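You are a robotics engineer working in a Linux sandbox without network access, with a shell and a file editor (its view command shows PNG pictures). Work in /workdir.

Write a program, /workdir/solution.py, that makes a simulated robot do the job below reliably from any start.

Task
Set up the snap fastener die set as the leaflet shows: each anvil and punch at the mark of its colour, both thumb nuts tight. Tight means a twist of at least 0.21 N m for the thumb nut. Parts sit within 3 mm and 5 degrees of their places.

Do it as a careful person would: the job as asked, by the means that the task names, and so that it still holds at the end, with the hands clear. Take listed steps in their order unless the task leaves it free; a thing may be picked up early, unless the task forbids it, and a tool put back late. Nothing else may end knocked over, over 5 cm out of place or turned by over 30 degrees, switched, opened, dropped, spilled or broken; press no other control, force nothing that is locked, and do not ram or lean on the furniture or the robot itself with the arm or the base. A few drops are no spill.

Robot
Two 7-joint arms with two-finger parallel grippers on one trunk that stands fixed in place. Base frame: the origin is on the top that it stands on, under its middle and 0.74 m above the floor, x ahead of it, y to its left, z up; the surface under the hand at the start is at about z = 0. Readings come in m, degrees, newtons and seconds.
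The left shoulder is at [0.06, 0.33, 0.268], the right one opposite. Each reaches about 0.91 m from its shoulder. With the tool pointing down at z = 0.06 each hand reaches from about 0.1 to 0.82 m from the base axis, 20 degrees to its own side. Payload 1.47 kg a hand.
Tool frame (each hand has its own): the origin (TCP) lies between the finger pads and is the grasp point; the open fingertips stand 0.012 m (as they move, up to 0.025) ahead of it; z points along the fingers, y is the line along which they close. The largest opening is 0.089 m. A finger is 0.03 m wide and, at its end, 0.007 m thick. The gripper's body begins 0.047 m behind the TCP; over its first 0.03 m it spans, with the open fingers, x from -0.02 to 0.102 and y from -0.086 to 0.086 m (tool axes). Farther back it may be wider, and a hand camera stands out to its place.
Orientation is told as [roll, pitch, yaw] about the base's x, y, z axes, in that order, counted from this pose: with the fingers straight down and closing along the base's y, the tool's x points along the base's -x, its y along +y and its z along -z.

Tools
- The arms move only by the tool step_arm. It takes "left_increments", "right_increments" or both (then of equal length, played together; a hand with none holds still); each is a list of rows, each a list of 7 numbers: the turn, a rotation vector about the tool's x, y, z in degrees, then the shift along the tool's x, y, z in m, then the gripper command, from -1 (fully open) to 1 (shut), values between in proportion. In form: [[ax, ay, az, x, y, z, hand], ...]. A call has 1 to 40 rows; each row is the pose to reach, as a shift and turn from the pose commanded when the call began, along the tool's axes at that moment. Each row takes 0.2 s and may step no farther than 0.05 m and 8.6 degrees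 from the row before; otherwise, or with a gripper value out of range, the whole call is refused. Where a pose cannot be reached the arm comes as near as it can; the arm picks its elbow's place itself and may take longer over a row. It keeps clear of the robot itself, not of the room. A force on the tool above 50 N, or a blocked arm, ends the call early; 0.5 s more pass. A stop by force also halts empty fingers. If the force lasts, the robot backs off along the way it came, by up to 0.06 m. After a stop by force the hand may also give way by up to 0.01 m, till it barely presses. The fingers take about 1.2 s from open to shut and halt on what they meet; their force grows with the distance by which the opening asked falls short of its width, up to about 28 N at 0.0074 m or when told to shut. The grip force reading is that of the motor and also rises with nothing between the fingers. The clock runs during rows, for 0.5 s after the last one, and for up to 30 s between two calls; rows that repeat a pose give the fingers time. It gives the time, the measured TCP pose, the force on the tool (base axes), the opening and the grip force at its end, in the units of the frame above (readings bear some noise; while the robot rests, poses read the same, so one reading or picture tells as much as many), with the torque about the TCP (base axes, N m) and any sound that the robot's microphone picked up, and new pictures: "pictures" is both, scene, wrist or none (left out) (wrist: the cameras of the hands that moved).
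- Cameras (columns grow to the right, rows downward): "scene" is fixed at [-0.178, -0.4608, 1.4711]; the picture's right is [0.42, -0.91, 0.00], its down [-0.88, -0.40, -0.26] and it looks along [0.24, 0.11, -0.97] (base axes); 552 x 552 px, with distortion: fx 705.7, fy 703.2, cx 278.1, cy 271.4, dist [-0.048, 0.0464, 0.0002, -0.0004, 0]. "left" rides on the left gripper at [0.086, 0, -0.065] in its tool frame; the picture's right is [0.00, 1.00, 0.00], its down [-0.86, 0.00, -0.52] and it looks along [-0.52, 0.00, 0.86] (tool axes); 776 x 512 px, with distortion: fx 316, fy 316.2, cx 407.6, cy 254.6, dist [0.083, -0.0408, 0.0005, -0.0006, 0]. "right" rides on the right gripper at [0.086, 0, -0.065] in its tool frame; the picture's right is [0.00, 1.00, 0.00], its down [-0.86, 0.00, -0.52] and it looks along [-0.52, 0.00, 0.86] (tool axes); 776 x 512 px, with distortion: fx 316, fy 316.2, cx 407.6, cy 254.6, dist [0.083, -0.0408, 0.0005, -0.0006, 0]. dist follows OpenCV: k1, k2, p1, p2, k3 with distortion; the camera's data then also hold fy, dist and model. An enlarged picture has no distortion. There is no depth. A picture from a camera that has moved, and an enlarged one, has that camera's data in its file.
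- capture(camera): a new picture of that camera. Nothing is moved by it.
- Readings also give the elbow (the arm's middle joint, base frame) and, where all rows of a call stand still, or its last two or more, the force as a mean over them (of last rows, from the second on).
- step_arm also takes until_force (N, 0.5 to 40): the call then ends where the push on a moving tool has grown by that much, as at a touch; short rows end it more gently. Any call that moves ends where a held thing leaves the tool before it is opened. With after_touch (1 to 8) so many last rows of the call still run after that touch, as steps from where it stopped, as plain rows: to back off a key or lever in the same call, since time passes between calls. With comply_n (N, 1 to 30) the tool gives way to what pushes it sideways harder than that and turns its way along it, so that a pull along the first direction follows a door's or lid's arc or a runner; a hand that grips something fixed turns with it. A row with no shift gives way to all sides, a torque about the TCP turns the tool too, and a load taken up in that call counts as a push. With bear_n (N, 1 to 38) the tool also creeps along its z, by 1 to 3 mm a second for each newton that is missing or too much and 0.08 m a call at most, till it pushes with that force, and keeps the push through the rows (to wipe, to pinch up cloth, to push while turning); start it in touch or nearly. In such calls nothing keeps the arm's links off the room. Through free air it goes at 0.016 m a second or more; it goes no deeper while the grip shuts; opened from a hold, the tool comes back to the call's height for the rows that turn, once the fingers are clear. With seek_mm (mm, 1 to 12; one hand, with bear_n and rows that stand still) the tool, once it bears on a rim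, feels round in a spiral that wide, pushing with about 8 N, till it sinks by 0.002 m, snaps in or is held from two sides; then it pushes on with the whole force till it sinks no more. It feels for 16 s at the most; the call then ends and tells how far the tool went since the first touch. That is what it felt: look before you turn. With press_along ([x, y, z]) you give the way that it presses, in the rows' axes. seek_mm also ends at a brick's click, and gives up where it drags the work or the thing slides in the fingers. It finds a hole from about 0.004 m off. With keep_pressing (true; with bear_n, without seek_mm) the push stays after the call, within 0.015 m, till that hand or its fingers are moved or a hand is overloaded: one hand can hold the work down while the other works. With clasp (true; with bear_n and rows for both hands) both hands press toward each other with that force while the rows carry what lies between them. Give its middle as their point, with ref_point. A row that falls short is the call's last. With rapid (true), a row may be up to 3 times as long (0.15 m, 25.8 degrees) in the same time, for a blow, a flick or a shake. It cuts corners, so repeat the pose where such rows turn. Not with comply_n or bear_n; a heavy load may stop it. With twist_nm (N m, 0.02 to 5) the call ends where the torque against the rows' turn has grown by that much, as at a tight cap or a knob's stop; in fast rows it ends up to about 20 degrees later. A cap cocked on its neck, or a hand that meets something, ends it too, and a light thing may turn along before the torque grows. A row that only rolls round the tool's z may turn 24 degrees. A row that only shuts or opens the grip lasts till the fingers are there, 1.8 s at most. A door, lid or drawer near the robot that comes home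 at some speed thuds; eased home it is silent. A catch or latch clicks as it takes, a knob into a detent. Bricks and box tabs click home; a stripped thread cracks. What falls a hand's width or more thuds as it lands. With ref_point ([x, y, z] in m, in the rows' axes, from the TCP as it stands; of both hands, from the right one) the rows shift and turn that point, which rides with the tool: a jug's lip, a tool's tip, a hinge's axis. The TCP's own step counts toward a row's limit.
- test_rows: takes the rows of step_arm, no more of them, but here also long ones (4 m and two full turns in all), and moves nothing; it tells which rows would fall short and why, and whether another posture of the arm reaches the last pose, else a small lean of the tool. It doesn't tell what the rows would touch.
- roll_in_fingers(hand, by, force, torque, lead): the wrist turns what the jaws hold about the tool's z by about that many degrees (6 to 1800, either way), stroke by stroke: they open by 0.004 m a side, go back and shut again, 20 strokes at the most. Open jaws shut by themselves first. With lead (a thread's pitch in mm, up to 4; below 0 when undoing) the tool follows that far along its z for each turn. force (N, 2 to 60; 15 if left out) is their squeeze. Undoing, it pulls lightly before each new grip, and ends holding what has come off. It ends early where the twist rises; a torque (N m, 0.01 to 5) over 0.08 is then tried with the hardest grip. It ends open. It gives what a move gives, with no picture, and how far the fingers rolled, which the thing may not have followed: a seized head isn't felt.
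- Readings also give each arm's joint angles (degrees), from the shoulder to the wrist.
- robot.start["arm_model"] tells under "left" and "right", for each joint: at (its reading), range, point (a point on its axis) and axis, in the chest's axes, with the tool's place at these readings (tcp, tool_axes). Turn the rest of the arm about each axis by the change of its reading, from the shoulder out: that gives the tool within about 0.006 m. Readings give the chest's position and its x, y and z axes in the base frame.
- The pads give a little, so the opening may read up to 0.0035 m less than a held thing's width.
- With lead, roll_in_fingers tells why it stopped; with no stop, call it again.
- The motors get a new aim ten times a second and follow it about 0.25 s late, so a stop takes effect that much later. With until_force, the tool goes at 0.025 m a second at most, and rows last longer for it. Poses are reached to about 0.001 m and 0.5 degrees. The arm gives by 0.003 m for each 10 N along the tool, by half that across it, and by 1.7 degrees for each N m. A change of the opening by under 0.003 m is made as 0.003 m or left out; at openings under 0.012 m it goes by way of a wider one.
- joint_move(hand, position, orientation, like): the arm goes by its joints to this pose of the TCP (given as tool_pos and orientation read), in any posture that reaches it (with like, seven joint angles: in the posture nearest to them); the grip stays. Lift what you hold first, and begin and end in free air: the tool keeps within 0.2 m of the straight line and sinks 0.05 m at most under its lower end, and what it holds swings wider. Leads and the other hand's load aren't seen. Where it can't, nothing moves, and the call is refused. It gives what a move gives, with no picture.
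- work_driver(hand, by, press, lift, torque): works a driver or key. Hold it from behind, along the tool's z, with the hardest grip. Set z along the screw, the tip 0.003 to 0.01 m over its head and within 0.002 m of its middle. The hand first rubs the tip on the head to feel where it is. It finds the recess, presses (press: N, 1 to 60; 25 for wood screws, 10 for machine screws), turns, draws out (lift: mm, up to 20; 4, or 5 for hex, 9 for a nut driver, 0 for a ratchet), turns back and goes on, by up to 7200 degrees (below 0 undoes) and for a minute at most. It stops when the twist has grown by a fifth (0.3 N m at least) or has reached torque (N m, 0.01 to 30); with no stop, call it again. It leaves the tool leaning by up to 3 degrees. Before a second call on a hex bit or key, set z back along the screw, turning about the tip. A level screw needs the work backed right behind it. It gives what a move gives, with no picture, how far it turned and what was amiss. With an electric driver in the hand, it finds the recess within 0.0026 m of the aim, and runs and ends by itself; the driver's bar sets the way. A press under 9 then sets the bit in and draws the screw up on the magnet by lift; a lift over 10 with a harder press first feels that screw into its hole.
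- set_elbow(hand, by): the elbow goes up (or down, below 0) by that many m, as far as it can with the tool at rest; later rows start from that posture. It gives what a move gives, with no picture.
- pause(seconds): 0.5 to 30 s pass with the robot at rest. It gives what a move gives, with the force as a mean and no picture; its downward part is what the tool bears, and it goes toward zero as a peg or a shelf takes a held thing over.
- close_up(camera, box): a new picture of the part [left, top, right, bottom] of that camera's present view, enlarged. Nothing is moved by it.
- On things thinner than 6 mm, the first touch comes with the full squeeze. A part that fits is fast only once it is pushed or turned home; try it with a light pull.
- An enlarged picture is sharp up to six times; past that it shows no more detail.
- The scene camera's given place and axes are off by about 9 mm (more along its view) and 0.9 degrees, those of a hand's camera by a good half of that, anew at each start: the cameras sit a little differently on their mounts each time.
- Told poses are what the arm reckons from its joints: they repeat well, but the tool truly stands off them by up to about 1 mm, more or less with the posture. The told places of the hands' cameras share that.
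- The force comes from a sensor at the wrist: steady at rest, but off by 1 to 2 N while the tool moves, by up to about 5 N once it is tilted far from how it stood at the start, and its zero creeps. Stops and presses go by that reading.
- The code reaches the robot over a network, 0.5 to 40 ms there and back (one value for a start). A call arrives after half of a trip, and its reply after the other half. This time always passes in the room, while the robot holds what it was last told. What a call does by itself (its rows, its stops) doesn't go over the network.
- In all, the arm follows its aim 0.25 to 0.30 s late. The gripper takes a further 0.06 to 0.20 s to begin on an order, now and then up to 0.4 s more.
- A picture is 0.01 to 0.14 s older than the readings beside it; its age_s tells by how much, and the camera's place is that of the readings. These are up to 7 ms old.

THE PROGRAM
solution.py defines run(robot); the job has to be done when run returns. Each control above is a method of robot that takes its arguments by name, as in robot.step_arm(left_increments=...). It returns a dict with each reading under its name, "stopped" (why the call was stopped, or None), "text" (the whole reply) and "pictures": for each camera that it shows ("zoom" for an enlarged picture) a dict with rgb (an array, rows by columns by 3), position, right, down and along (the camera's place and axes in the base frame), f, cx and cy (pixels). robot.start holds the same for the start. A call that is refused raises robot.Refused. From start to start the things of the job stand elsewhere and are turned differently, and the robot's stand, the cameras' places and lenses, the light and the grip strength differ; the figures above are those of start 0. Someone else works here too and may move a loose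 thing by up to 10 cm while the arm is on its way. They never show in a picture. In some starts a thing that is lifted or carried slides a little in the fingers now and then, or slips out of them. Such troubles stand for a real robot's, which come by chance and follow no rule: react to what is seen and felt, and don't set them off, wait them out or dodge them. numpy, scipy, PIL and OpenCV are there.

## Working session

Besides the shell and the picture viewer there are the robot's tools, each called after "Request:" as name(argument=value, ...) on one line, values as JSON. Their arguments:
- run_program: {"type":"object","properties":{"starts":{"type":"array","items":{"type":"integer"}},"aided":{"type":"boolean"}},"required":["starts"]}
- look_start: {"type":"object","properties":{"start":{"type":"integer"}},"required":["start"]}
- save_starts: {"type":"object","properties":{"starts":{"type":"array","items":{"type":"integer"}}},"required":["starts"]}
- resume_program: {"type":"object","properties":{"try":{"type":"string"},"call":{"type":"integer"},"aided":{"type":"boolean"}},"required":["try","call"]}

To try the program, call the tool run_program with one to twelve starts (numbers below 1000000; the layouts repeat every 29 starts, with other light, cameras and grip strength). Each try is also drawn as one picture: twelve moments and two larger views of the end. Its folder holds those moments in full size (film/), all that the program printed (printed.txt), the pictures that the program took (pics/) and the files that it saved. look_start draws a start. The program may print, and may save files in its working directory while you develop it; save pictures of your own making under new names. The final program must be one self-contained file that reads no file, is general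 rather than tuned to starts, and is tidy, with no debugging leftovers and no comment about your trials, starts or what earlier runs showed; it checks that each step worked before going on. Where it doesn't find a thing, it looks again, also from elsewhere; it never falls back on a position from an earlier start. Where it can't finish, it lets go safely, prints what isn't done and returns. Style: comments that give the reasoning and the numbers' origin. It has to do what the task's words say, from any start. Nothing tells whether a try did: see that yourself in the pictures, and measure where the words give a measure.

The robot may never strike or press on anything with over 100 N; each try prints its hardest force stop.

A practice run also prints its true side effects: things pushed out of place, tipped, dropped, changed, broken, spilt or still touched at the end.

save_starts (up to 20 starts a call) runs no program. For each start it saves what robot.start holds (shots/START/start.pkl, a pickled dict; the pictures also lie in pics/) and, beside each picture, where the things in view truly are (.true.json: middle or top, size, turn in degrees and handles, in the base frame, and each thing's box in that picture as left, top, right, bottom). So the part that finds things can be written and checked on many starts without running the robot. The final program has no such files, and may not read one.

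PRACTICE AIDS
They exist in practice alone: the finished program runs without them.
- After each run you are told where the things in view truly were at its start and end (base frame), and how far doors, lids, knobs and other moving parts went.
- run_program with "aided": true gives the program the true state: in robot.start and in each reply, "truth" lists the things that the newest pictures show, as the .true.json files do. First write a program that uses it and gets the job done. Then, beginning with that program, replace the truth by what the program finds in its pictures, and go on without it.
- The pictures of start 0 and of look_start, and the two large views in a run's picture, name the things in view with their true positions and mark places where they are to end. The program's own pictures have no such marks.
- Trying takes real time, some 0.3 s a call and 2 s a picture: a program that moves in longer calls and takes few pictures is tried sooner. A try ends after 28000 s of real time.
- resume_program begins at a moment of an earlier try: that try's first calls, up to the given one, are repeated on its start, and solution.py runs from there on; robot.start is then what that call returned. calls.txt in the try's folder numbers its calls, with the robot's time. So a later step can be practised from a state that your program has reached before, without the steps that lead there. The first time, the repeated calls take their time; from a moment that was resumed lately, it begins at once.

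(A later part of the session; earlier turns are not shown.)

View /workdir/view/v.png

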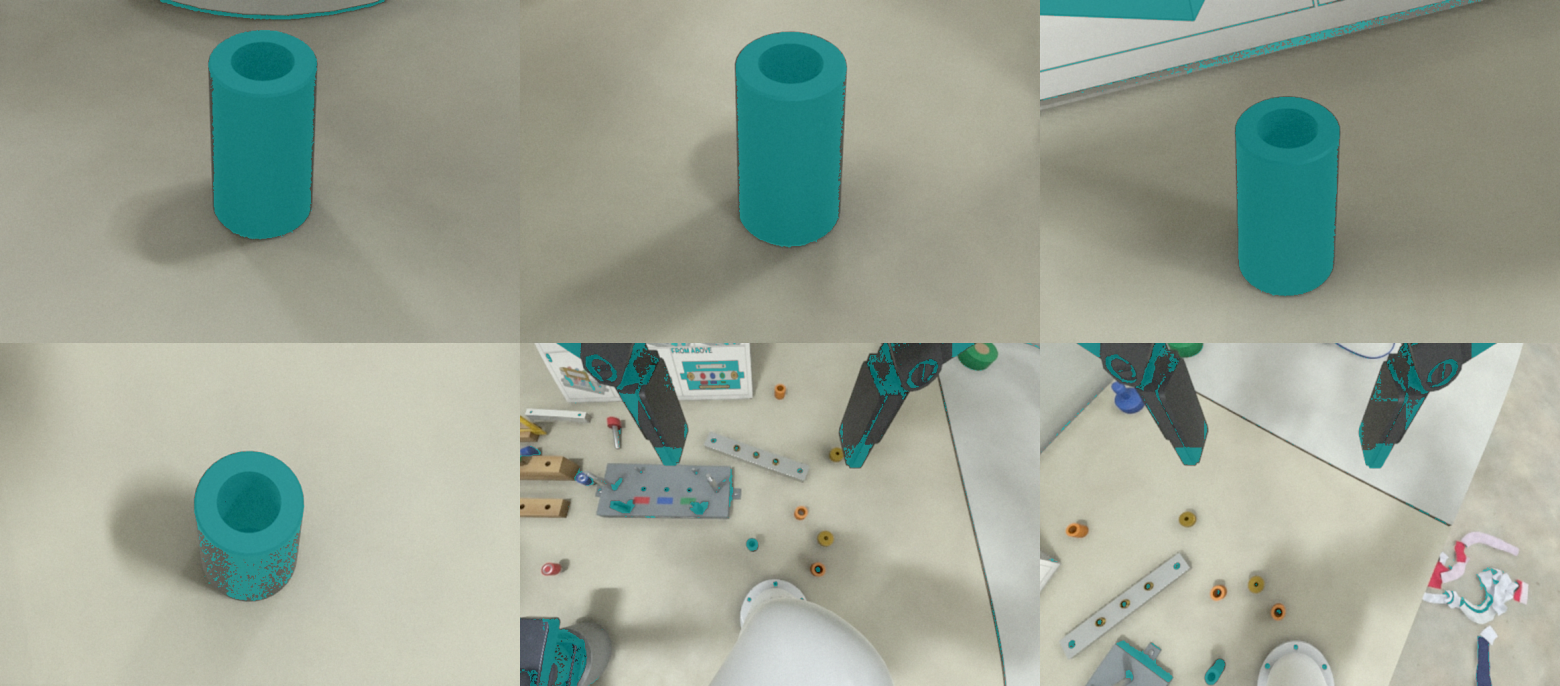

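```bash
cd /workdir && ls -la . src dev runs && wc -l src/*.py && cat dev/build.sh && cat src/a_geom.py src/b_models.py
```

```text
.:
total 156
drwxr-xr-x 10 agent agent  4096 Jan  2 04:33 .
drwxr-xr-x 22 root  root   4096 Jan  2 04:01 ..
drwxr-xr-x  2 agent agent  4096 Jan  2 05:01 __pycache__
-rw-r--r--  1 agent agent 52410 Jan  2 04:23 allt.json
drwxr-xr-x  2 agent agent  4096 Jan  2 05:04 dev
drwxr-xr-x  2 agent agent  4096 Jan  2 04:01 pics
drwxr-xr-x 18 agent agent  4096 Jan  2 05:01 runs
drwxr-xr-x 22 agent agent  4096 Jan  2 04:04 shots
-rw-r--r--  1 agent agent 62136 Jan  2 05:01 solution.py
drwxr-xr-x  2 agent agent  4096 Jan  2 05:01 src
drwxr-xr-x  3 agent agent  4096 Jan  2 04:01 start0
drwxr-xr-x  2 agent agent  4096 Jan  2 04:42 view

dev:
total 92
drwxr-xr-x  2 agent agent 4096 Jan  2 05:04 .
drwxr-xr-x 10 agent agent 4096 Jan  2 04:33 ..
-rwxr-xr-x  1 agent agent  125 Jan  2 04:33 build.sh
-rw-r--r--  1 agent agent 1854 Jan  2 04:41 cal.pkl
-rw-r--r--  1 agent agent 2295 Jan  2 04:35 collect.py
-rw-r--r--  1 agent agent 1691 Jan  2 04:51 collect2.py
-rw-r--r--  1 agent agent 4028 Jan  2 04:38 dims.py
-rw-r--r--  1 agent agent  696 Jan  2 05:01 log.py
-rw-r--r--  1 agent agent 1917 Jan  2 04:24 mini.py
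-rw-r--r--  1 agent agent 3261 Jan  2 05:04 off.py
-rw-r--r--  1 agent agent  398 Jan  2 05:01 run_see.py
-rw-r--r--  1 agent agent 1701 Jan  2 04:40 t1.py
-rw-r--r--  1 agent agent 1179 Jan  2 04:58 t10.py
-rw-r--r--  1 agent agent  670 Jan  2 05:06 t11.py
-rw-r--r--  1 agent agent  441 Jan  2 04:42 t2.py
-rw-r--r--  1 agent agent 2521 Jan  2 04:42 t3.py
-rw-r--r--  1 agent agent 1458 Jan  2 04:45 t4.py
-rw-r--r--  1 agent agent  938 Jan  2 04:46 t5.py
-rw-r--r--  1 agent agent  133 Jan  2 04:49 t6.py
-rw-r--r--  1 agent agent 1250 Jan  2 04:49 t7.py
-rw-r--r--  1 agent agent  604 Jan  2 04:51 t8.py
-rw-r--r--  1 agent agent  303 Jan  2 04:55 t9.py
-rw-r--r--  1 agent agent 2804 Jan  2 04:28 util.py

runs:
total 72
drwxr-xr-x 18 agent agent 4096 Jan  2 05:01 .
drwxr-xr-x 10 agent agent 4096 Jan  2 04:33 ..
drwxr-xr-x  4 agent agent 4096 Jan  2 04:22 002_start0
drwxr-xr-x  4 agent agent 4096 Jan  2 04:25 003_start9
drwxr-xr-x  4 agent agent 4096 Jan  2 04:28 004_start9
drwxr-xr-x  4 agent agent 4096 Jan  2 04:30 005_start9
drwxr-xr-x  4 agent agent 4096 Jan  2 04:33 006_start0
drwxr-xr-x  4 agent agent 4096 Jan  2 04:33 006_start8
drwxr-xr-x  4 agent agent 4096 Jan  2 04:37 007_start19
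drwxr-xr-x  4 agent agent 4096 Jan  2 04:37 007_start9
drwxr-xr-x  4 agent agent 4096 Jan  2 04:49 008_start0
drwxr-xr-x  4 agent agent 4096 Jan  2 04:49 008_start1
drwxr-xr-x  4 agent agent 4096 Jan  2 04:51 009_start2
drwxr-xr-x  4 agent agent 4096 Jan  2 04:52 010_start2
drwxr-xr-x  4 agent agent 4096 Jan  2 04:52 010_start3
drwxr-xr-x  4 agent agent 4096 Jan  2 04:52 010_start4
drwxr-xr-x  4 agent agent 4096 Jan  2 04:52 010_start5
drwxr-xr-x  4 agent agent 4096 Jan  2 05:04 011_start9

src:
total 88
drwxr-xr-x  2 agent agent  4096 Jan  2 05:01 .
drwxr-xr-x 10 agent agent  4096 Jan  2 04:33 ..
-rw-r--r--  1 agent agent  8432 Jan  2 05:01 a_geom.py
-rw-r--r--  1 agent agent  6827 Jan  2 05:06 b_models.py
-rw-r--r--  1 agent agent  6220 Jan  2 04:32 c_kin.py
-rw-r--r--  1 agent agent 10211 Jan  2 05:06 d_arm.py
-rw-r--r--  1 agent agent  9559 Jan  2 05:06 e_view.py
-rw-r--r--  1 agent agent  2196 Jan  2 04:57 f_shoe.py
-rw-r--r--  1 agent agent  8720 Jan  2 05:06 g_find.py
-rw-r--r--  1 agent agent  9894 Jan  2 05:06 h_bench.py
  215 src/a_geom.py
  123 src/b_models.py
  119 src/c_kin.py
  190 src/d_arm.py
  179 src/e_view.py
   42 src/f_shoe.py
  156 src/g_find.py
  184 src/h_bench.py
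 1208 total
#!/bin/bash
# usage: build.sh files... -> solution.py
cd /workdir; cat "$@" > solution.py; python3 -m py_compile solution.py
import contextlib
import functools
import itertools

import cv2
import numpy as np
from scipy.optimize import least_squares
from scipy.spatial.transform import Rotation

MM = 0.001


class Trouble(Exception):
    """A step did not work out; the caller looks again and makes another attempt."""


# ---------------------------------------------------------------------------------------------
# Poses are 4 x 4 matrices, in metres.
# ---------------------------------------------------------------------------------------------

def pose(position=(0, 0, 0), axes=np.eye(3)):
    T = np.eye(4)
    T[:3, :3], T[:3, 3] = axes, position
    return T


def shift(x=0.0, y=0.0, z=0.0):
    return pose((x, y, z))


def turn(axes, *degrees):
    """A turn about fixed axes, in the order named."""
    angles = degrees if len(degrees) > 1 else degrees[0]
    return pose(axes=Rotation.from_euler(axes, angles, degrees=True).as_matrix())


def nudge(v):
    """The pose of six numbers: a rotation vector in radians, then a shift."""
    return pose(v[3:6], cv2.Rodrigues(np.array(v[:3], float))[0])


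def difference(A, B):
    """The six numbers that nudge A, along its own axes, to B."""
    D = inv(A) @ B
    return np.r_[Rotation.from_matrix(D[:3, :3]).as_rotvec(), D[:3, 3]]


def carry(T, points):
    """Points moved by a pose, or by a stack of poses."""
    points = np.asarray(points, float)
    place = T[..., :3, 3] if T.ndim == 2 else T[..., None, :3, 3]
    return points @ np.swapaxes(T[..., :3, :3], -1, -2) + place


def unit(v):
    return v / np.maximum(norm(v, axis=-1, keepdims=True), 1e-12)


def angle(a, b):
    return np.degrees(np.arccos(np.clip(np.sum(unit(a) * unit(b), -1), -1, 1)))


def along(axis, position):
    """A pose at this position with its z along this axis and its x level."""
    z = unit(np.asarray(axis, float))
    x = unit(np.cross(UP, z) + (1e-9, 0, 0))
    return pose(position, np.c_[x, np.cross(z, x), z])


def level(position, way):
    """An upright pose at this position with its y toward this way."""
    return shift(*position) @ turn('z', np.degrees(np.arctan2(-way[0], way[1])))


inv, norm = np.linalg.inv, np.linalg.norm
UP = np.array([0.0, 0.0, 1.0])
DOWN = turn('y', 180)           # the tool with its fingers down and all three angles at zero


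# ---------------------------------------------------------------------------------------------
# Shapes: upright boxes and cylinders, used alike for seeing and for keeping clear.
# ---------------------------------------------------------------------------------------------

def box(x, y, z):
    """A box from three ranges in mm; a single number is a width about the middle."""
    spans = np.array([(-s / 2, s / 2) if np.isscalar(s) else sorted(s) for s in (x, y, z)]) * MM
    return False, spans.mean(1), (spans[:, 1] - spans[:, 0]) / 2


def rod(diameter, z, x=0, y=0):
    """A cylinder along z, in mm."""
    return (True,) + box((x - diameter / 2, x + diameter / 2),
                         (y - diameter / 2, y + diameter / 2), z)[1:]


def ring(diameter, z, x=0, y=0):
    """The rim of a bore: a cylinder of no height."""
    return rod(diameter, (z, z), x, y)


def box_distance(offset, half):
    over = np.abs(offset) - half
    return norm(np.maximum(over, 0), axis=-1) + np.minimum(over.max(-1), 0)


class Shape:
    """Solids, and lines that only show in a picture (rims of bores, painted marks)."""

    def __init__(self, solids, lines=()):
        self.solids, self.lines = list(solids), list(lines)
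        self.round, self.mid, self.half = (np.array(column) for column in zip(*self.solids))
        self.low, self.high = (self.mid - self.half).min(0), (self.mid + self.half).max(0)

    def distance(self, points):
        """Signed distance from the shape; beyond 8 cm that of its bounding box is enough."""
        result = box_distance(points - (self.low + self.high) / 2, (self.high - self.low) / 2)
        near = result < 0.08
        offset = points[near][:, None] - self.mid
        offset[:, self.round, :2] = norm(offset[:, self.round, :2], axis=-1)[..., None] * (1, 0)
        result[near] = box_distance(offset, self.half).min(-1)
        return result

    def hides(self, points, eye):
        """Which points the solids hide from the eye. They shrink by 0.2 mm for it, so that a
        solid does not hide its own outline."""
        half = self.half - 0.2 * MM
        start, way = eye - self.mid, (points - eye)[:, None] + 1e-12
        a, b = (-half - start) / way, (half - start) / way
        enter, leave = np.minimum(a, b).max(-1), np.maximum(a, b).min(-1)
        flat = np.sum(way[..., :2] ** 2, -1)
        closest = -np.sum(start[:, :2] * way[..., :2], -1) / flat
        spread = closest ** 2 - (np.sum(start[:, :2] ** 2, -1) - half[:, 0] ** 2) / flat
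        spread = np.where(self.round, np.sign(spread) * np.sqrt(np.abs(spread)), np.inf)
        enter, leave = np.maximum(enter, closest - spread), np.minimum(leave, closest + spread)
        return np.any((enter < leave) & (enter < 1) & (leave > 0), -1)

    def outline(self, eye, pitch):
        """Points about a pitch apart on all edges that could show from the eye, and the
        edges' directions there."""
        points, ways = [], []

        def line(a, b):
            count = int(min(norm(b - a) / pitch, 24) + 0.5)
            points.append(a + np.outer((np.arange(count) + 0.5) / max(count, 1), b - a))
            ways.append(np.tile(unit(b - a), (count, 1)))

        for is_round, mid, half in self.solids + self.lines:
            if is_round:
                count = int(np.clip(2 * np.pi * half[0] / pitch, 10, 60))
                phi = np.linspace(0, 2 * np.pi, count, endpoint=False)
                out = np.c_[np.cos(phi), np.sin(phi), 0 * phi]
                for z in {-half[2], half[2]}:
                    points.append(mid + half[0] * out + z * UP)
                    ways.append(np.cross(UP, out))
                x, y = (eye - mid)[:2]
                for side in (-1, 1):
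                    phi = np.arctan2(y, x) + side * np.arccos(min(half[0] / np.hypot(x, y), 1))
                    flank = mid + half[0] * np.array([np.cos(phi), np.sin(phi), 0])
                    line(flank - half[2] * UP, flank + half[2] * UP)
            else:
                corners = set(itertools.product(*[(-h, h) for h in half]))
                for a, b in itertools.combinations(np.array(sorted(corners)), 2):
                    if np.count_nonzero(a - b) == 1:
                        line(mid + a, mid + b)
        return np.vstack(points), np.vstack(ways)

    def skin(self):
        """Points on the surface, for distance checks; closer together on slim solids."""
        points = []
        for is_round, mid, half in self.solids:
            pitch = np.clip(half.min(), 4.5 * MM, 12 * MM)
            ticks = [np.linspace(-1, 1, int(np.ceil(2 * h / pitch)) + 1) for h in half]
            grid = np.stack(np.meshgrid(*ticks), -1).reshape(-1, 3)
            grid = grid[np.abs(grid).max(1) == 1]
            if is_round:
                grid[:, :2] = unit(grid[:, :2]) * np.abs(grid[:, :2]).max(1, keepdims=True)
            points.append(mid + grid * half)
        return np.vstack(points)


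class Body:
    """A shape at a pose."""

    def __init__(self, shape, T):
        self.shape, self.T = shape, T

    def distance(self, points):
        return self.shape.distance(carry(inv(self.T), points))

    def hides(self, points, eye):
        back = inv(self.T)
        return self.shape.hides(carry(back, points), carry(back, eye))


class Balls:
    """An arm's links, as far as they hide things."""

    def __init__(self, middles, radii):
        self.middles, self.radii = middles, radii

    def hides(self, points, eye):
        ways, middles = points - eye, self.middles - eye
        share = np.clip(ways @ middles.T / np.sum(ways ** 2, 1, keepdims=True), 0, 1)
        return np.any(norm(share[..., None] * ways[:, None] - middles, axis=-1) < self.radii, 1)


def cuboid(middle, half):
    """The corners of a box that is square to the base."""
    return middle + np.array(list(itertools.product((-1, 1), repeat=3))) * half


def clearance(bodies, points):
    """Each point's distance from the nearest body or from the table, whose top is z = 0."""
    return functools.reduce(np.minimum, (body.distance(points) for body in bodies), points[..., 2])


@functools.lru_cache(64)
def hand_shape(opening_mm, camera=True):
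    """The gripper in its tool frame, measured in pictures from the other hand."""
    h, tip = opening_mm / 2, fingertip(opening_mm * MM) / MM
    solids = [box(52, 103, (-80, -46)), box(72, 100, (-155, -80)), box((-58, -30), 40, (-118, -78))]
    for s in (-1, 1):
        solids += [box(32, (s * h, s * (h + 6.5)), (tip - 40, tip)),
                   box(17, (s * (h + 6), s * (h + 13)), (tip - 44, tip - 10)),
                   box(28, (s * (h + 1), s * (h + 14)), (tip - 70, tip - 40)),
                   box(14, (s * (h + 13), s * (h + 24)), (tip - 70, tip - 47)),
                   box(14, (s * (h + 24), s * min(h + 51, 86)), (tip - 88, tip - 58))]
    if camera:
        solids += [box((30, 72), 12, (-126, -88)), box((68, 108), 28, (-99, -68))]
    return Shape(solids)


def fingertip(opening):
    """How far the fingertips stand ahead of the TCP. They swing on links of 55 mm, from
    12 mm when open to 25 mm at an opening of 18 mm."""
    return np.sqrt(0.055 ** 2 - (opening / 2 - 0.009) ** 2) - 0.030


# The robot's stand: its foot with the plate on it, and the pole that leans backward from there.
STAND = Body(Shape([rod(110, (0, 90)), box((-130, 70), 80, (80, 115)),
                    box((-300, 35), (-150, 150), (400, 900)), box((-150, 35), 110, (100, 400))]),
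             pose())

# The die set. All sizes were measured by fitting edges to calibrated close-ups. The shoe's frame
# lies in the middle of its top face, with x away from the marks and y along the row of holes.
STATIONS = (-45, 0, 45)         # y of the three holes, marks and bushes
PILLARS = (-100, 100)
DIE_COLOURS = ('red', 'green', 'blue')
SHOE_HEIGHT = 19.5 * MM
SHOE = Shape(
    [box(109.8, 249.7, (-19.8, 0))]
    + [solid for s in (-1, 1) for solid in (
        rod(12, (0, 51.5), 0, s * 100), rod(8, (51.5, 67.4), 0, s * 100),       # pillar and stud
        rod(4.9, (0, 20), 35.5, s * 54.6),                                      # fence pin
        box((-50.9, -47.1), (s * 62.2, s * 71), (0, 35.7)),                     # slotted post
        box((-41, -37.2), (s * 62.2, s * 71), (0, 35.7)),
        box((-50.9, -37.2), (s * 71, s * 76.3), (0, 35.7)),
        box(23.5, (s * 124.85, s * 146.5), (-19.8, -15)))],                     # ear
    [line for y in STATIONS for line in (ring(9.9, 0, 0, y), box((-31, -17), (y - 15, y + 15), 0))])
MARKS = np.array([(-24, y, 0) for y in STATIONS]) * MM

# What else stands on the table: the wooden racks, and the wooden holder of the guard.
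RACKS = [Shape([box(34, 149.5, (0, height))], [ring(bore, height, 0, y) for y in (-50, 0, 50)])
         for height, bore in ((18, 9.6), (40, 11))]
HOLDER = Shape([box((s * 3, s * 18), 99, (0, 20)) for s in (-1, 1)])

# The leaflet leans back by 28 degrees. Its box covers the prop behind it, and in front the 8 mm
# by which a fit may take the printed frame for the sheet's edge. The wall begins behind the prop.
LEAFLET, LEAFLET_LEAN = Shape([box((-8, 60), 420, (0, 305))]), turn('y', 28)
WALL = Shape([box((190, 400), 3000, (0, 1500))])
# Till the table has been surveyed, anything may be as high as a standing punch, and the far
# side of the table as high as the leaflet.
UNSEEN = Body(Shape([box((0, 800), 2000, (0, 85)), box((520, 800), 2000, (0, 280)),
                     box((650, 800), 2000, (0, 900))]), pose())


class Kind:
    """A sort of part. Its frame lies at the end that goes in first, with z up when it is seated.

    zones: where it can be gripped across its x, as (z from, z to, width) in mm; the first of
        them is the coloured body of a round part.
    seats: the places of its frame on the shoe, in mm.
    entry: how far above its seat it first meets the shoe or a part on it, in mm."""

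    def __init__(self, name, colours, shape, zones, seats, entry, is_round=True, two_ends=False):
        self.name, self.colours, self.shape, self.is_round = name, colours, shape, is_round
        self.zones, self.entry = np.array(zones) * MM, entry * MM
        self.seats = [shift(*np.array(seat) * MM) for seat in seats]
        self.middle = self.zones[0, :2].mean() * UP
        self.flip = shift(z=shape.low[2] + shape.high[2]) @ turn('x', 180) if two_ends else None
        # The poses in its own frame in which it is the same thing again.
        self.spins = np.array([turn('z', a) for a in range(0, 360, 15 if is_round else 180)])
        self.twins = np.r_[self.spins, self.flip @ self.spins] if two_ends else self.spins


ANVIL = Kind('anvil', DIE_COLOURS,
             Shape([rod(21.8, (12, 26)), rod(9.6, (1.2, 12))], [ring(7, 0)]),
             [(12, 26, 22), (1, 12, 9.6)], [(0, y, -12) for y in STATIONS], 12)
FENCE = Kind('cloth fence', ('white',),
             Shape([box(16, 136, (0, 15.8))], [ring(7, z, 0, y) for y in (-55, 55) for z in (0, 15.8)]),
             [(0, 16, 16)], [(35.5, 0, 0)], 20, is_round=False, two_ends=True)
SPACER = Kind('pillar spacer', ('black',),
              Shape([rod(21.8, (0.3, 39.7))], [ring(12.9, 0), ring(12.9, 40)]),
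              [(0, 40, 22)], [(0, y, 0) for y in PILLARS], 67.5, two_ends=True)
PLATE = Kind('guide plate', ('white',),
             Shape([box(36, 232, (0, 14))] + [rod(14.7, (14, 19), 0, y) for y in STATIONS],
                   [ring(11.6, 19, 0, y) for y in STATIONS]
                   + [ring(13, z, 0, y) for y in PILLARS for z in (0, 14)]),
             [(0, 14, 36)], [(0, 0, 40)], 27.5, is_round=False)
NUT = Kind('thumb nut', ('yellow',),
           Shape([rod(29.5, (6, 17)), rod(18.5, (0, 6))], [ring(8.6, 0), ring(8.6, 17)]),
           [(6, 17, 29.5), (0, 6, 18.5)], [(0, y, 54) for y in PILLARS], 13.5)
SPRING = Kind('urethane spring', ('orange',),
              Shape([rod(24.9, (0, 20))], [ring(15.9, 0), ring(15.9, 20)]),
              [(0, 20, 25)], [(0, y, 54) for y in STATIONS], 5, two_ends=True)
PUNCH = Kind('punch', DIE_COLOURS,
             Shape([rod(24.8, (50, 65.2)), rod(9.6, (1.2, 50))], [ring(6.6, 0)]),
             [(50, 65, 25), (2, 50, 9.6)], [(0, y, 24) for y in STATIONS], 50)
GUARD = Kind('finger guard', ('yellow',),
             Shape([box(5, 140, (0, 14)), box(5, 140, (46, 60)),
                    box(5, (55, 70), (14, 46)), box(5, (-70, -55), (14, 46))]),
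             [(46, 60, 5)], [(-44, 0, 0)], 36, is_round=False, two_ends=True)
STEPS = (ANVIL, FENCE, SPACER, PLATE, NUT, SPRING, PUNCH, GUARD)        # the leaflet's order


class Part(Body):
    def __init__(self, kind, colour, T):
        super().__init__(kind.shape, T)
        self.kind, self.colour = kind, colour
        self.seat = None                    # the number of its seat, once it sits there

    @property
    def middle(self):
        return carry(self.T, self.kind.middle)

    def __str__(self):
        return f'{self.colour} {self.kind.name}'
```

```bash
cd /workdir && cat src/c_kin.py src/d_arm.py
```

```text
# ---------------------------------------------------------------------------------------------
# The arm's kinematics, from the joint axes that the robot tells.
# ---------------------------------------------------------------------------------------------

def spin(axis, radians):
    """Rotation matrices about one axis, for an array of angles."""
    K, radians = np.cross(np.eye(3), axis), np.asarray(radians)[..., None, None]
    return np.eye(3) + np.sin(radians) * K + (1 - np.cos(radians)) * (K @ K)


def times(R, v):
    return (R @ v[..., None])[..., 0]


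def spin_between(axis, a, b):
    """The angle about the axis that takes a to b."""
    return np.arctan2(np.cross(a, b) @ axis, np.sum(a * b, -1) - (a @ axis) * (b @ axis))


def spin_until(axis, a, b, product, branch):
    """The angle about the axis at which a has this dot product with b; NaN if none has."""
    fixed = (a @ axis) * (b @ axis)
    size = np.hypot(np.cross(a, b) @ axis, np.sum(a * b, -1) - fixed)
    with np.errstate(invalid='ignore', divide='ignore'):
        return spin_between(axis, a, b) + branch * np.arccos((product - fixed) / size)


class Chain:
    """Seven joints; the first three meet in the shoulder, the fifth and sixth in the wrist."""

    def __init__(self, model, chest):
        self.at, self.range = np.array(model['at']), np.array(model['range'])
        self.points = carry(chest, model['point'])
        self.axes = unit(np.array(model['axis']) @ chest[:3, :3].T)
        self.tool = chest @ pose(model['tcp'], np.transpose(model['tool_axes']))
        shoulder, _, upper, elbow, wrist, _, flange = self.points
        self.shoulder = shoulder
        bend = elbow + self.axes[4] * ((wrist - elbow) @ self.axes[4])
        bend = wrist + elbow - bend
        # Balls along the links, as (link, middle, radius); the radii are read off pictures.
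        runs = [(0, shoulder * (1, 1, 0.15), shoulder, 5, 0.052),
                (1, shoulder - 0.04 * self.axes[1], shoulder + 0.04 * self.axes[1], 3, 0.06),
                (3, shoulder, upper, 6, 0.055),
                (3, elbow - 0.04 * self.axes[3], elbow + 0.04 * self.axes[3], 3, 0.055),
                (4, elbow, bend, 2, 0.055), (4, bend, wrist, 7, 0.05),
                (6, wrist - 0.025 * self.axes[5], wrist + 0.025 * self.axes[5], 2, 0.05),
                (6, wrist, flange + 0.097 * unit(flange - self.tool[:3, 3]), 3, 0.048),
                (7, flange, flange + 0.05 * unit(flange - self.tool[:3, 3]), 2, 0.043)]
        balls = [(link, middle, radius) for link, a, b, count, radius in runs
                 for middle in np.linspace(a, b, count)]
        self.link, self.middles, self.radii = (np.array(column) for column in zip(*balls))

    def forward(self, q):
        """The tool's poses and the middles of the links' balls, for a stack of postures."""
        q = np.radians(np.atleast_2d(q) - self.at)
        frames = [np.tile(np.eye(4), (len(q), 1, 1))]
        for point, axis, radians in zip(self.points, self.axes, q.T):
            step = frames[0].copy()
            step[:, :3, :3] = spin(axis, radians)
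            step[:, :3, 3] = point - step[:, :3, :3] @ point
            frames.append(frames[-1] @ step)
        links = np.stack(frames, 1)[:, self.link]
        return frames[7] @ self.tool, times(links[..., :3, :3], self.middles) + links[..., :3, 3]

    def postures(self, T, margin=5):
        """All postures that reach a tool pose, this many degrees inside the joints' ranges.

        The last joint is stepped through its range. That fixes the wrist, whose distance from
        the shoulder gives the elbow; the others follow in closed form, with two branches each
        for the fifth and the second joint."""
        a, (shoulder, elbow, wrist, flange) = self.axes, self.points[[0, 3, 4, 6]]
        last, *branches = np.meshgrid(np.arange(*self.range[6], 3.0), *[(-1, 1)] * 3)
        t7, (b2, b4, b5) = np.radians(last.ravel() - self.at[6]), [b.ravel() for b in branches]
        moved = T @ inv(self.tool)
        R6 = moved[:3, :3] @ spin(a[6], -t7)
        v = carry(moved, flange + spin(a[6], -t7) @ (wrist - flange)) - shoulder
        fore, upper = wrist - elbow, elbow - shoulder
        t4 = spin_until(a[3], fore, upper, (np.sum(v * v, -1) - fore @ fore - upper @ upper) / 2, b4)
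        R4 = spin(a[3], t4)
        u, sixth = upper + R4 @ fore, R6 @ a[5]
        t5 = spin_until(a[4], a[5], times(R4.swapaxes(1, 2), u), np.sum(sixth * v, -1), b5)
        R5 = R4 @ spin(a[4], t5)

        def frame(first, second):
            third = unit(np.cross(first, second))
            return np.stack([unit(first), np.cross(third, unit(first)), third], -1)

        R3 = frame(v, sixth) @ frame(u, R5 @ a[5]).swapaxes(1, 2)
        t6 = spin_between(a[5], a[6], (R3 @ R5).swapaxes(1, 2) @ R6 @ a[6])
        t2 = spin_until(a[1], a[2], a[0], R3 @ a[2] @ a[0], b2)
        t1 = spin_between(a[0], spin(a[1], t2) @ a[2], R3 @ a[2])
        t3 = spin_between(a[2], a[1], (spin(a[0], t1) @ spin(a[1], t2)).swapaxes(1, 2) @ R3 @ a[1])
        q = self.at + np.degrees(np.stack([t1, t2, t3, t4, t5, t6, t7], -1))
        middle = self.range.mean(1)
        q = (q - middle + 180) % 360 - 180 + middle
        return q[self.slack(q) > margin]

    def slack(self, q):
        """How many degrees the nearest joint limit is away."""
        return np.minimum(q - self.range[:, 0], self.range[:, 1] - q).min(-1)

    def follow(self, q, T):
        """The posture that a straight move from q to T ends in, or None if it leaves a range.
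        Like the arm itself, it moves the joints as little as it can."""
        q = np.array(q, float)
        for _ in range(40):
            tools = self.forward(q + np.r_[[np.zeros(7)], 0.05 * np.eye(7)])[0]
            miss = difference(tools[0], T) * (0.3, 0.3, 0.3, 1, 1, 1)
            if norm(miss) < 0.3 * MM:
                return q
            D = inv(tools[0]) @ tools[1:]
            J = np.c_[0.3 * D[:, [2, 0, 1], [1, 2, 0]], D[:, :3, 3]].T / 0.05
            step = J.T @ np.linalg.solve(J @ J.T + 1e-8 * np.eye(6), miss)
            q += step * min(1, 6 / np.abs(step).max())
            if self.slack(q) < 1.5:
                break
        return None


WIDE = 0.0888                   # the largest opening
CAMERA = np.array([0.086, 0, -0.065])


def viewpoint(point, distance, slant, heading):
    """The tool pose from which the camera sees a point, this many degrees off the plumb line,
    looking toward this heading. The line of sight is 24 degrees off the tool's z, which is near
    the picture's middle and between the open fingers."""
    T = turn('yz', 24 - slant, heading) @ DOWN
    return shift(*(point - carry(T, CAMERA + distance * carry(turn('y', -24), UP)))) @ T


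class Arm:
    """One arm: its readings, the pose last commanded, and moves that keep clear of things."""

    def __init__(self, robot, name, obstacles):
        self.robot, self.name, self.obstacles = robot, name, obstacles
        start = robot.start
        chest = pose(start['chest position'], np.transpose(start['chest axes']))
        self.chain = Chain(start['arm_model'][name], chest)
        self.side = np.sign(self.chain.shoulder[1])
        self.other = None
        self.held = self.grasp = None       # the part in the fingers, and its pose in the tool
        self.command = -1.0
        self.mount = np.eye(4)              # the camera's true pose in its told one
        self.shoe = None                    # the shoe's pose as this arm reckons it
        self.white = None                   # the table's colour in this camera
        self.read(start)
        self.aim = self.T

    def read(self, reply):
        def get(key):
            return np.array(reply[f'{self.name}_{key}'])

        self.T = shift(*get('tool_pos')) @ turn('xyz', *get('orientation')) @ DOWN
        self.q, self.opening = get('joint angles'), float(get('opening'))
        self.force, self.torque = get('ft_force'), get('wrist_torque')

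    def call(self, control, **arguments):
        try:
            reply = getattr(self.robot, control)(**arguments)
        except self.robot.Refused as refusal:
            raise Trouble(f'{control} was refused: {refusal}') from refusal
        if f'{self.name}_tool_pos' in reply:
            self.read(reply)
            self.other.read(reply)
        return reply

    def rows(self, T, step=0.04, rest=0):
        """Rows for a straight move from the commanded pose."""
        move = difference(self.aim, T)
        move[:3] = np.degrees(move[:3])
        count = int(np.clip(np.ceil(max(norm(move[3:]) / step, norm(move[:3]) / 8)), 1, 40 - rest))
        shares = np.r_[np.arange(1, count + 1) / count, np.ones(rest)]
        return {f'{self.name}_increments': [[*(move * s).tolist(), self.command] for s in shares]}

    def slide(self, T, step=0.04, rest=0, **options):
        """A straight move. Returns why it was stopped, if it was."""
        reply = self.call('step_arm', **self.rows(T, step, rest), **options)
        # The arm sticks within about 0.6 mm of its aim, so the aim is the better guess of what
        # the next rows count from, unless the move ended somewhere else.
        miss = difference(T, self.T)
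        arrived = norm(miss[3:]) < 1.5 * MM and norm(miss[:3]) < np.radians(1)
        self.aim = T if arrived and not reply['stopped'] else self.T
        return reply['stopped']

    def set_opening(self, opening):
        self.command = float(np.clip(1 - 2 * opening / WIDE, -1, 1))
        self.slide(self.aim, rest=1)

    def hand(self, opening=None):
        return hand_shape(round((self.opening if opening is None else opening) / MM))

    def link_room(self, q, other_q=None):
        """For each posture, how far the links stay from things, the other arm and themselves."""
        tools, balls = self.chain.forward(q)
        link, radii = self.chain.link, self.chain.radii
        moving = link > 1
        room = (clearance(self.obstacles(), balls[:, moving]) - radii[moving]).min(1)
        other_tool, other_balls = self.other.chain.forward(self.other.q if other_q is None else other_q)
        gaps = norm(balls[:, :, None] - other_balls[:, None], axis=-1) - radii[:, None] - radii
        other_hand = Body(self.other.hand(), other_tool[0]).distance(balls) - radii
        own = (norm(balls[:, link > 4, None] - balls[:, None, link < 2], axis=-1)
               - radii[link > 4, None] - radii[link < 2])
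        # The hand against both arms' links, in the tool's frame.
        near = np.concatenate([balls[:, link < 5], np.broadcast_to(other_balls, balls.shape)], 1)
        hand = self.hand().distance(carry(inv(tools), near)) - np.r_[radii[link < 5], radii]
        return np.min([room, gaps.min((1, 2)) - 0.02, other_hand.min(1) - 0.01, own.min((1, 2)),
                       hand.min(1)], 0)

    def hand_room(self, tools):
        """For each tool pose, how far the hand and what it holds stay from things."""
        points = self.hand().skin
        if self.held:
            points = np.r_[points, carry(self.grasp, self.held.shape.skin)]
        bodies = self.obstacles() + [Body(self.other.hand(), self.other.T)]
        return clearance(bodies, carry(tools, points)).min(-1)

    def options(self, tools, costs=0, margin=8):
        """The ways to take one of these tool poses, cheapest first, as (cost, tool, posture).
        The cost is in degrees of joint travel; nearness to a joint limit or to a thing, and a
        low elbow, count as further travel."""
        found = []
        for T, extra in zip(tools, np.broadcast_to(costs, len(tools))):
            q = self.chain.postures(T, margin)
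            cost = norm((q - self.q) * (1, 1, 1, 1, 0.7, 0.7, 0.4), axis=1) + extra
            cost += 4 * np.maximum(35 - self.chain.slack(q), 0)
            found += [(cost[i], T, q[i]) for i in np.argsort(cost)[:36:2]]
        found = sorted(found, key=lambda option: option[0])[:150]
        if not found:
            return []
        cost, tools, q = (np.array(column) for column in zip(*found))
        room = self.link_room(q)
        elbow = self.chain.forward(q)[1][:, self.chain.link == 4][:, 0, 2]
        cost += 3000 * np.maximum(0.04 - room, 0) + 600 * np.maximum(0.52 - elbow, 0)
        return [(cost[i], tools[i], q[i]) for i in np.argsort(cost) if room[i] > 0.008]

    def way_is_clear(self, a, b):
        q = np.linspace(a, b, 3 + int(np.abs(b - a).max() / 3))
        # Ask for 2 cm round the hand, but for no more than it has at the nearer end.
        if self.link_room(q[1:-1]).min() < min(0.008, self.link_room(a)[0] - MM):
            return False
        tools = self.chain.forward(q)[0]
        room = self.hand_room(tools)
        gone = norm(tools[:, :3, 3] - tools[[0, -1], None, :3, 3], axis=-1)
        needed = np.minimum(0.02, (room[[0, -1], None] * 0.7 - MM + 0.2 * gone).min(0))
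        return bool(np.all(room >= needed))

    def route(self, goal):
        """Postures that lead to the goal in straight joint moves: direct, or by way of higher
        places, or by way of postures scattered about the middle."""
        def raised(q, by):
            higher = self.chain.follow(q, shift(z=by) @ self.chain.forward(q)[0][0])
            return [] if higher is None else [higher]

        scatter = np.random.default_rng(0).normal(size=(150, 7)) * np.linspace(8, 50, 150)[:, None]
        detours = [[], *([a] for a in (self.q + goal) / 2 + scatter if self.chain.slack(a) > 5)]
        for height, tries in ((0, 1), (0.05, 1), (0.12, 8), (0.2, 8), (0.1, 150), (0, 150)):
            first, last = (raised(q, height) if height else [] for q in (self.q, goal))
            for detour in detours[:tries]:
                stops = [self.q, *first, *detour, *last, goal]
                legs = sorted(zip(stops, stops[1:]), key=lambda leg: -norm(leg[1] - leg[0]))
                if all(self.way_is_clear(*leg) for leg in legs):
                    return stops
        raise Trouble(f'no clear way for the {self.name} arm')

    def travel(self, T, goal):
        """A move through free air by the joints, in legs short enough to be taken straight."""
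        stops = self.route(goal)
        postures = [q for a, b in zip(stops, stops[1:])
                    for q in np.linspace(a, b, 2 + int(np.abs(b - a)[:6].max() / 45))[1:]]
        for q, tool in zip(postures, [*self.chain.forward(postures)[0][:-1], T]):
            angles = Rotation.from_matrix((tool @ DOWN)[:3, :3]).as_euler('xyz', degrees=True)
            reply = self.call('joint_move', hand=self.name, position=tool[:3, 3].tolist(),
                              orientation=angles.tolist(), like=q.tolist())
            self.aim = self.T if reply['stopped'] else tool
            if reply['stopped']:
                raise Trouble(f'the {self.name} arm was stopped: {reply["stopped"]}')

    def travel_to_any(self, tools, costs=0):
        """Go to the cheapest of these tool poses that is clear of things and can be got to."""
        tools = np.array(tools)
        clear = self.hand_room(tools) > 0.015
        failure = Trouble(f'the {self.name} arm cannot reach there')
        for _, T, q in self.options(tools[clear], (costs + np.zeros(len(tools)))[clear])[:60:12]:
            try:
                return self.travel(T, q)
            except Trouble as trouble:
                failure = trouble
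        raise failure

    def picture(self, points=None):
        """A picture from this hand's camera: its whole view, or enlarged about some points."""
        if points is None:
            picture = self.call('capture', camera=self.name)['pictures'][self.name]
            if self.white is None:
                self.white = np.median(picture['rgb'].reshape(-1, 3), 0).astype(np.float32)
            self.whole = View(picture, self)
            keep(self.whole, 'whole')  # DEV
            return self.whole
        pixels = self.whole.project(carry(self.whole.tool @ inv(self.T), points))
        size = self.whole.size
        # Enlarging is sharp up to six times.
        span = size * np.clip(np.max((np.ptp(pixels, axis=0) + 20) / size), 1 / 6, 1)
        corner = np.clip((pixels.max(0) + pixels.min(0) - span) / 2, 0, size - span)
        reply = self.call('close_up', camera=self.name, box=[int(v) for v in (*corner, *corner + span)])
        keep(View(reply['pictures']['zoom'], self), 'zoom')  # DEV
        return View(reply['pictures']['zoom'], self)
```

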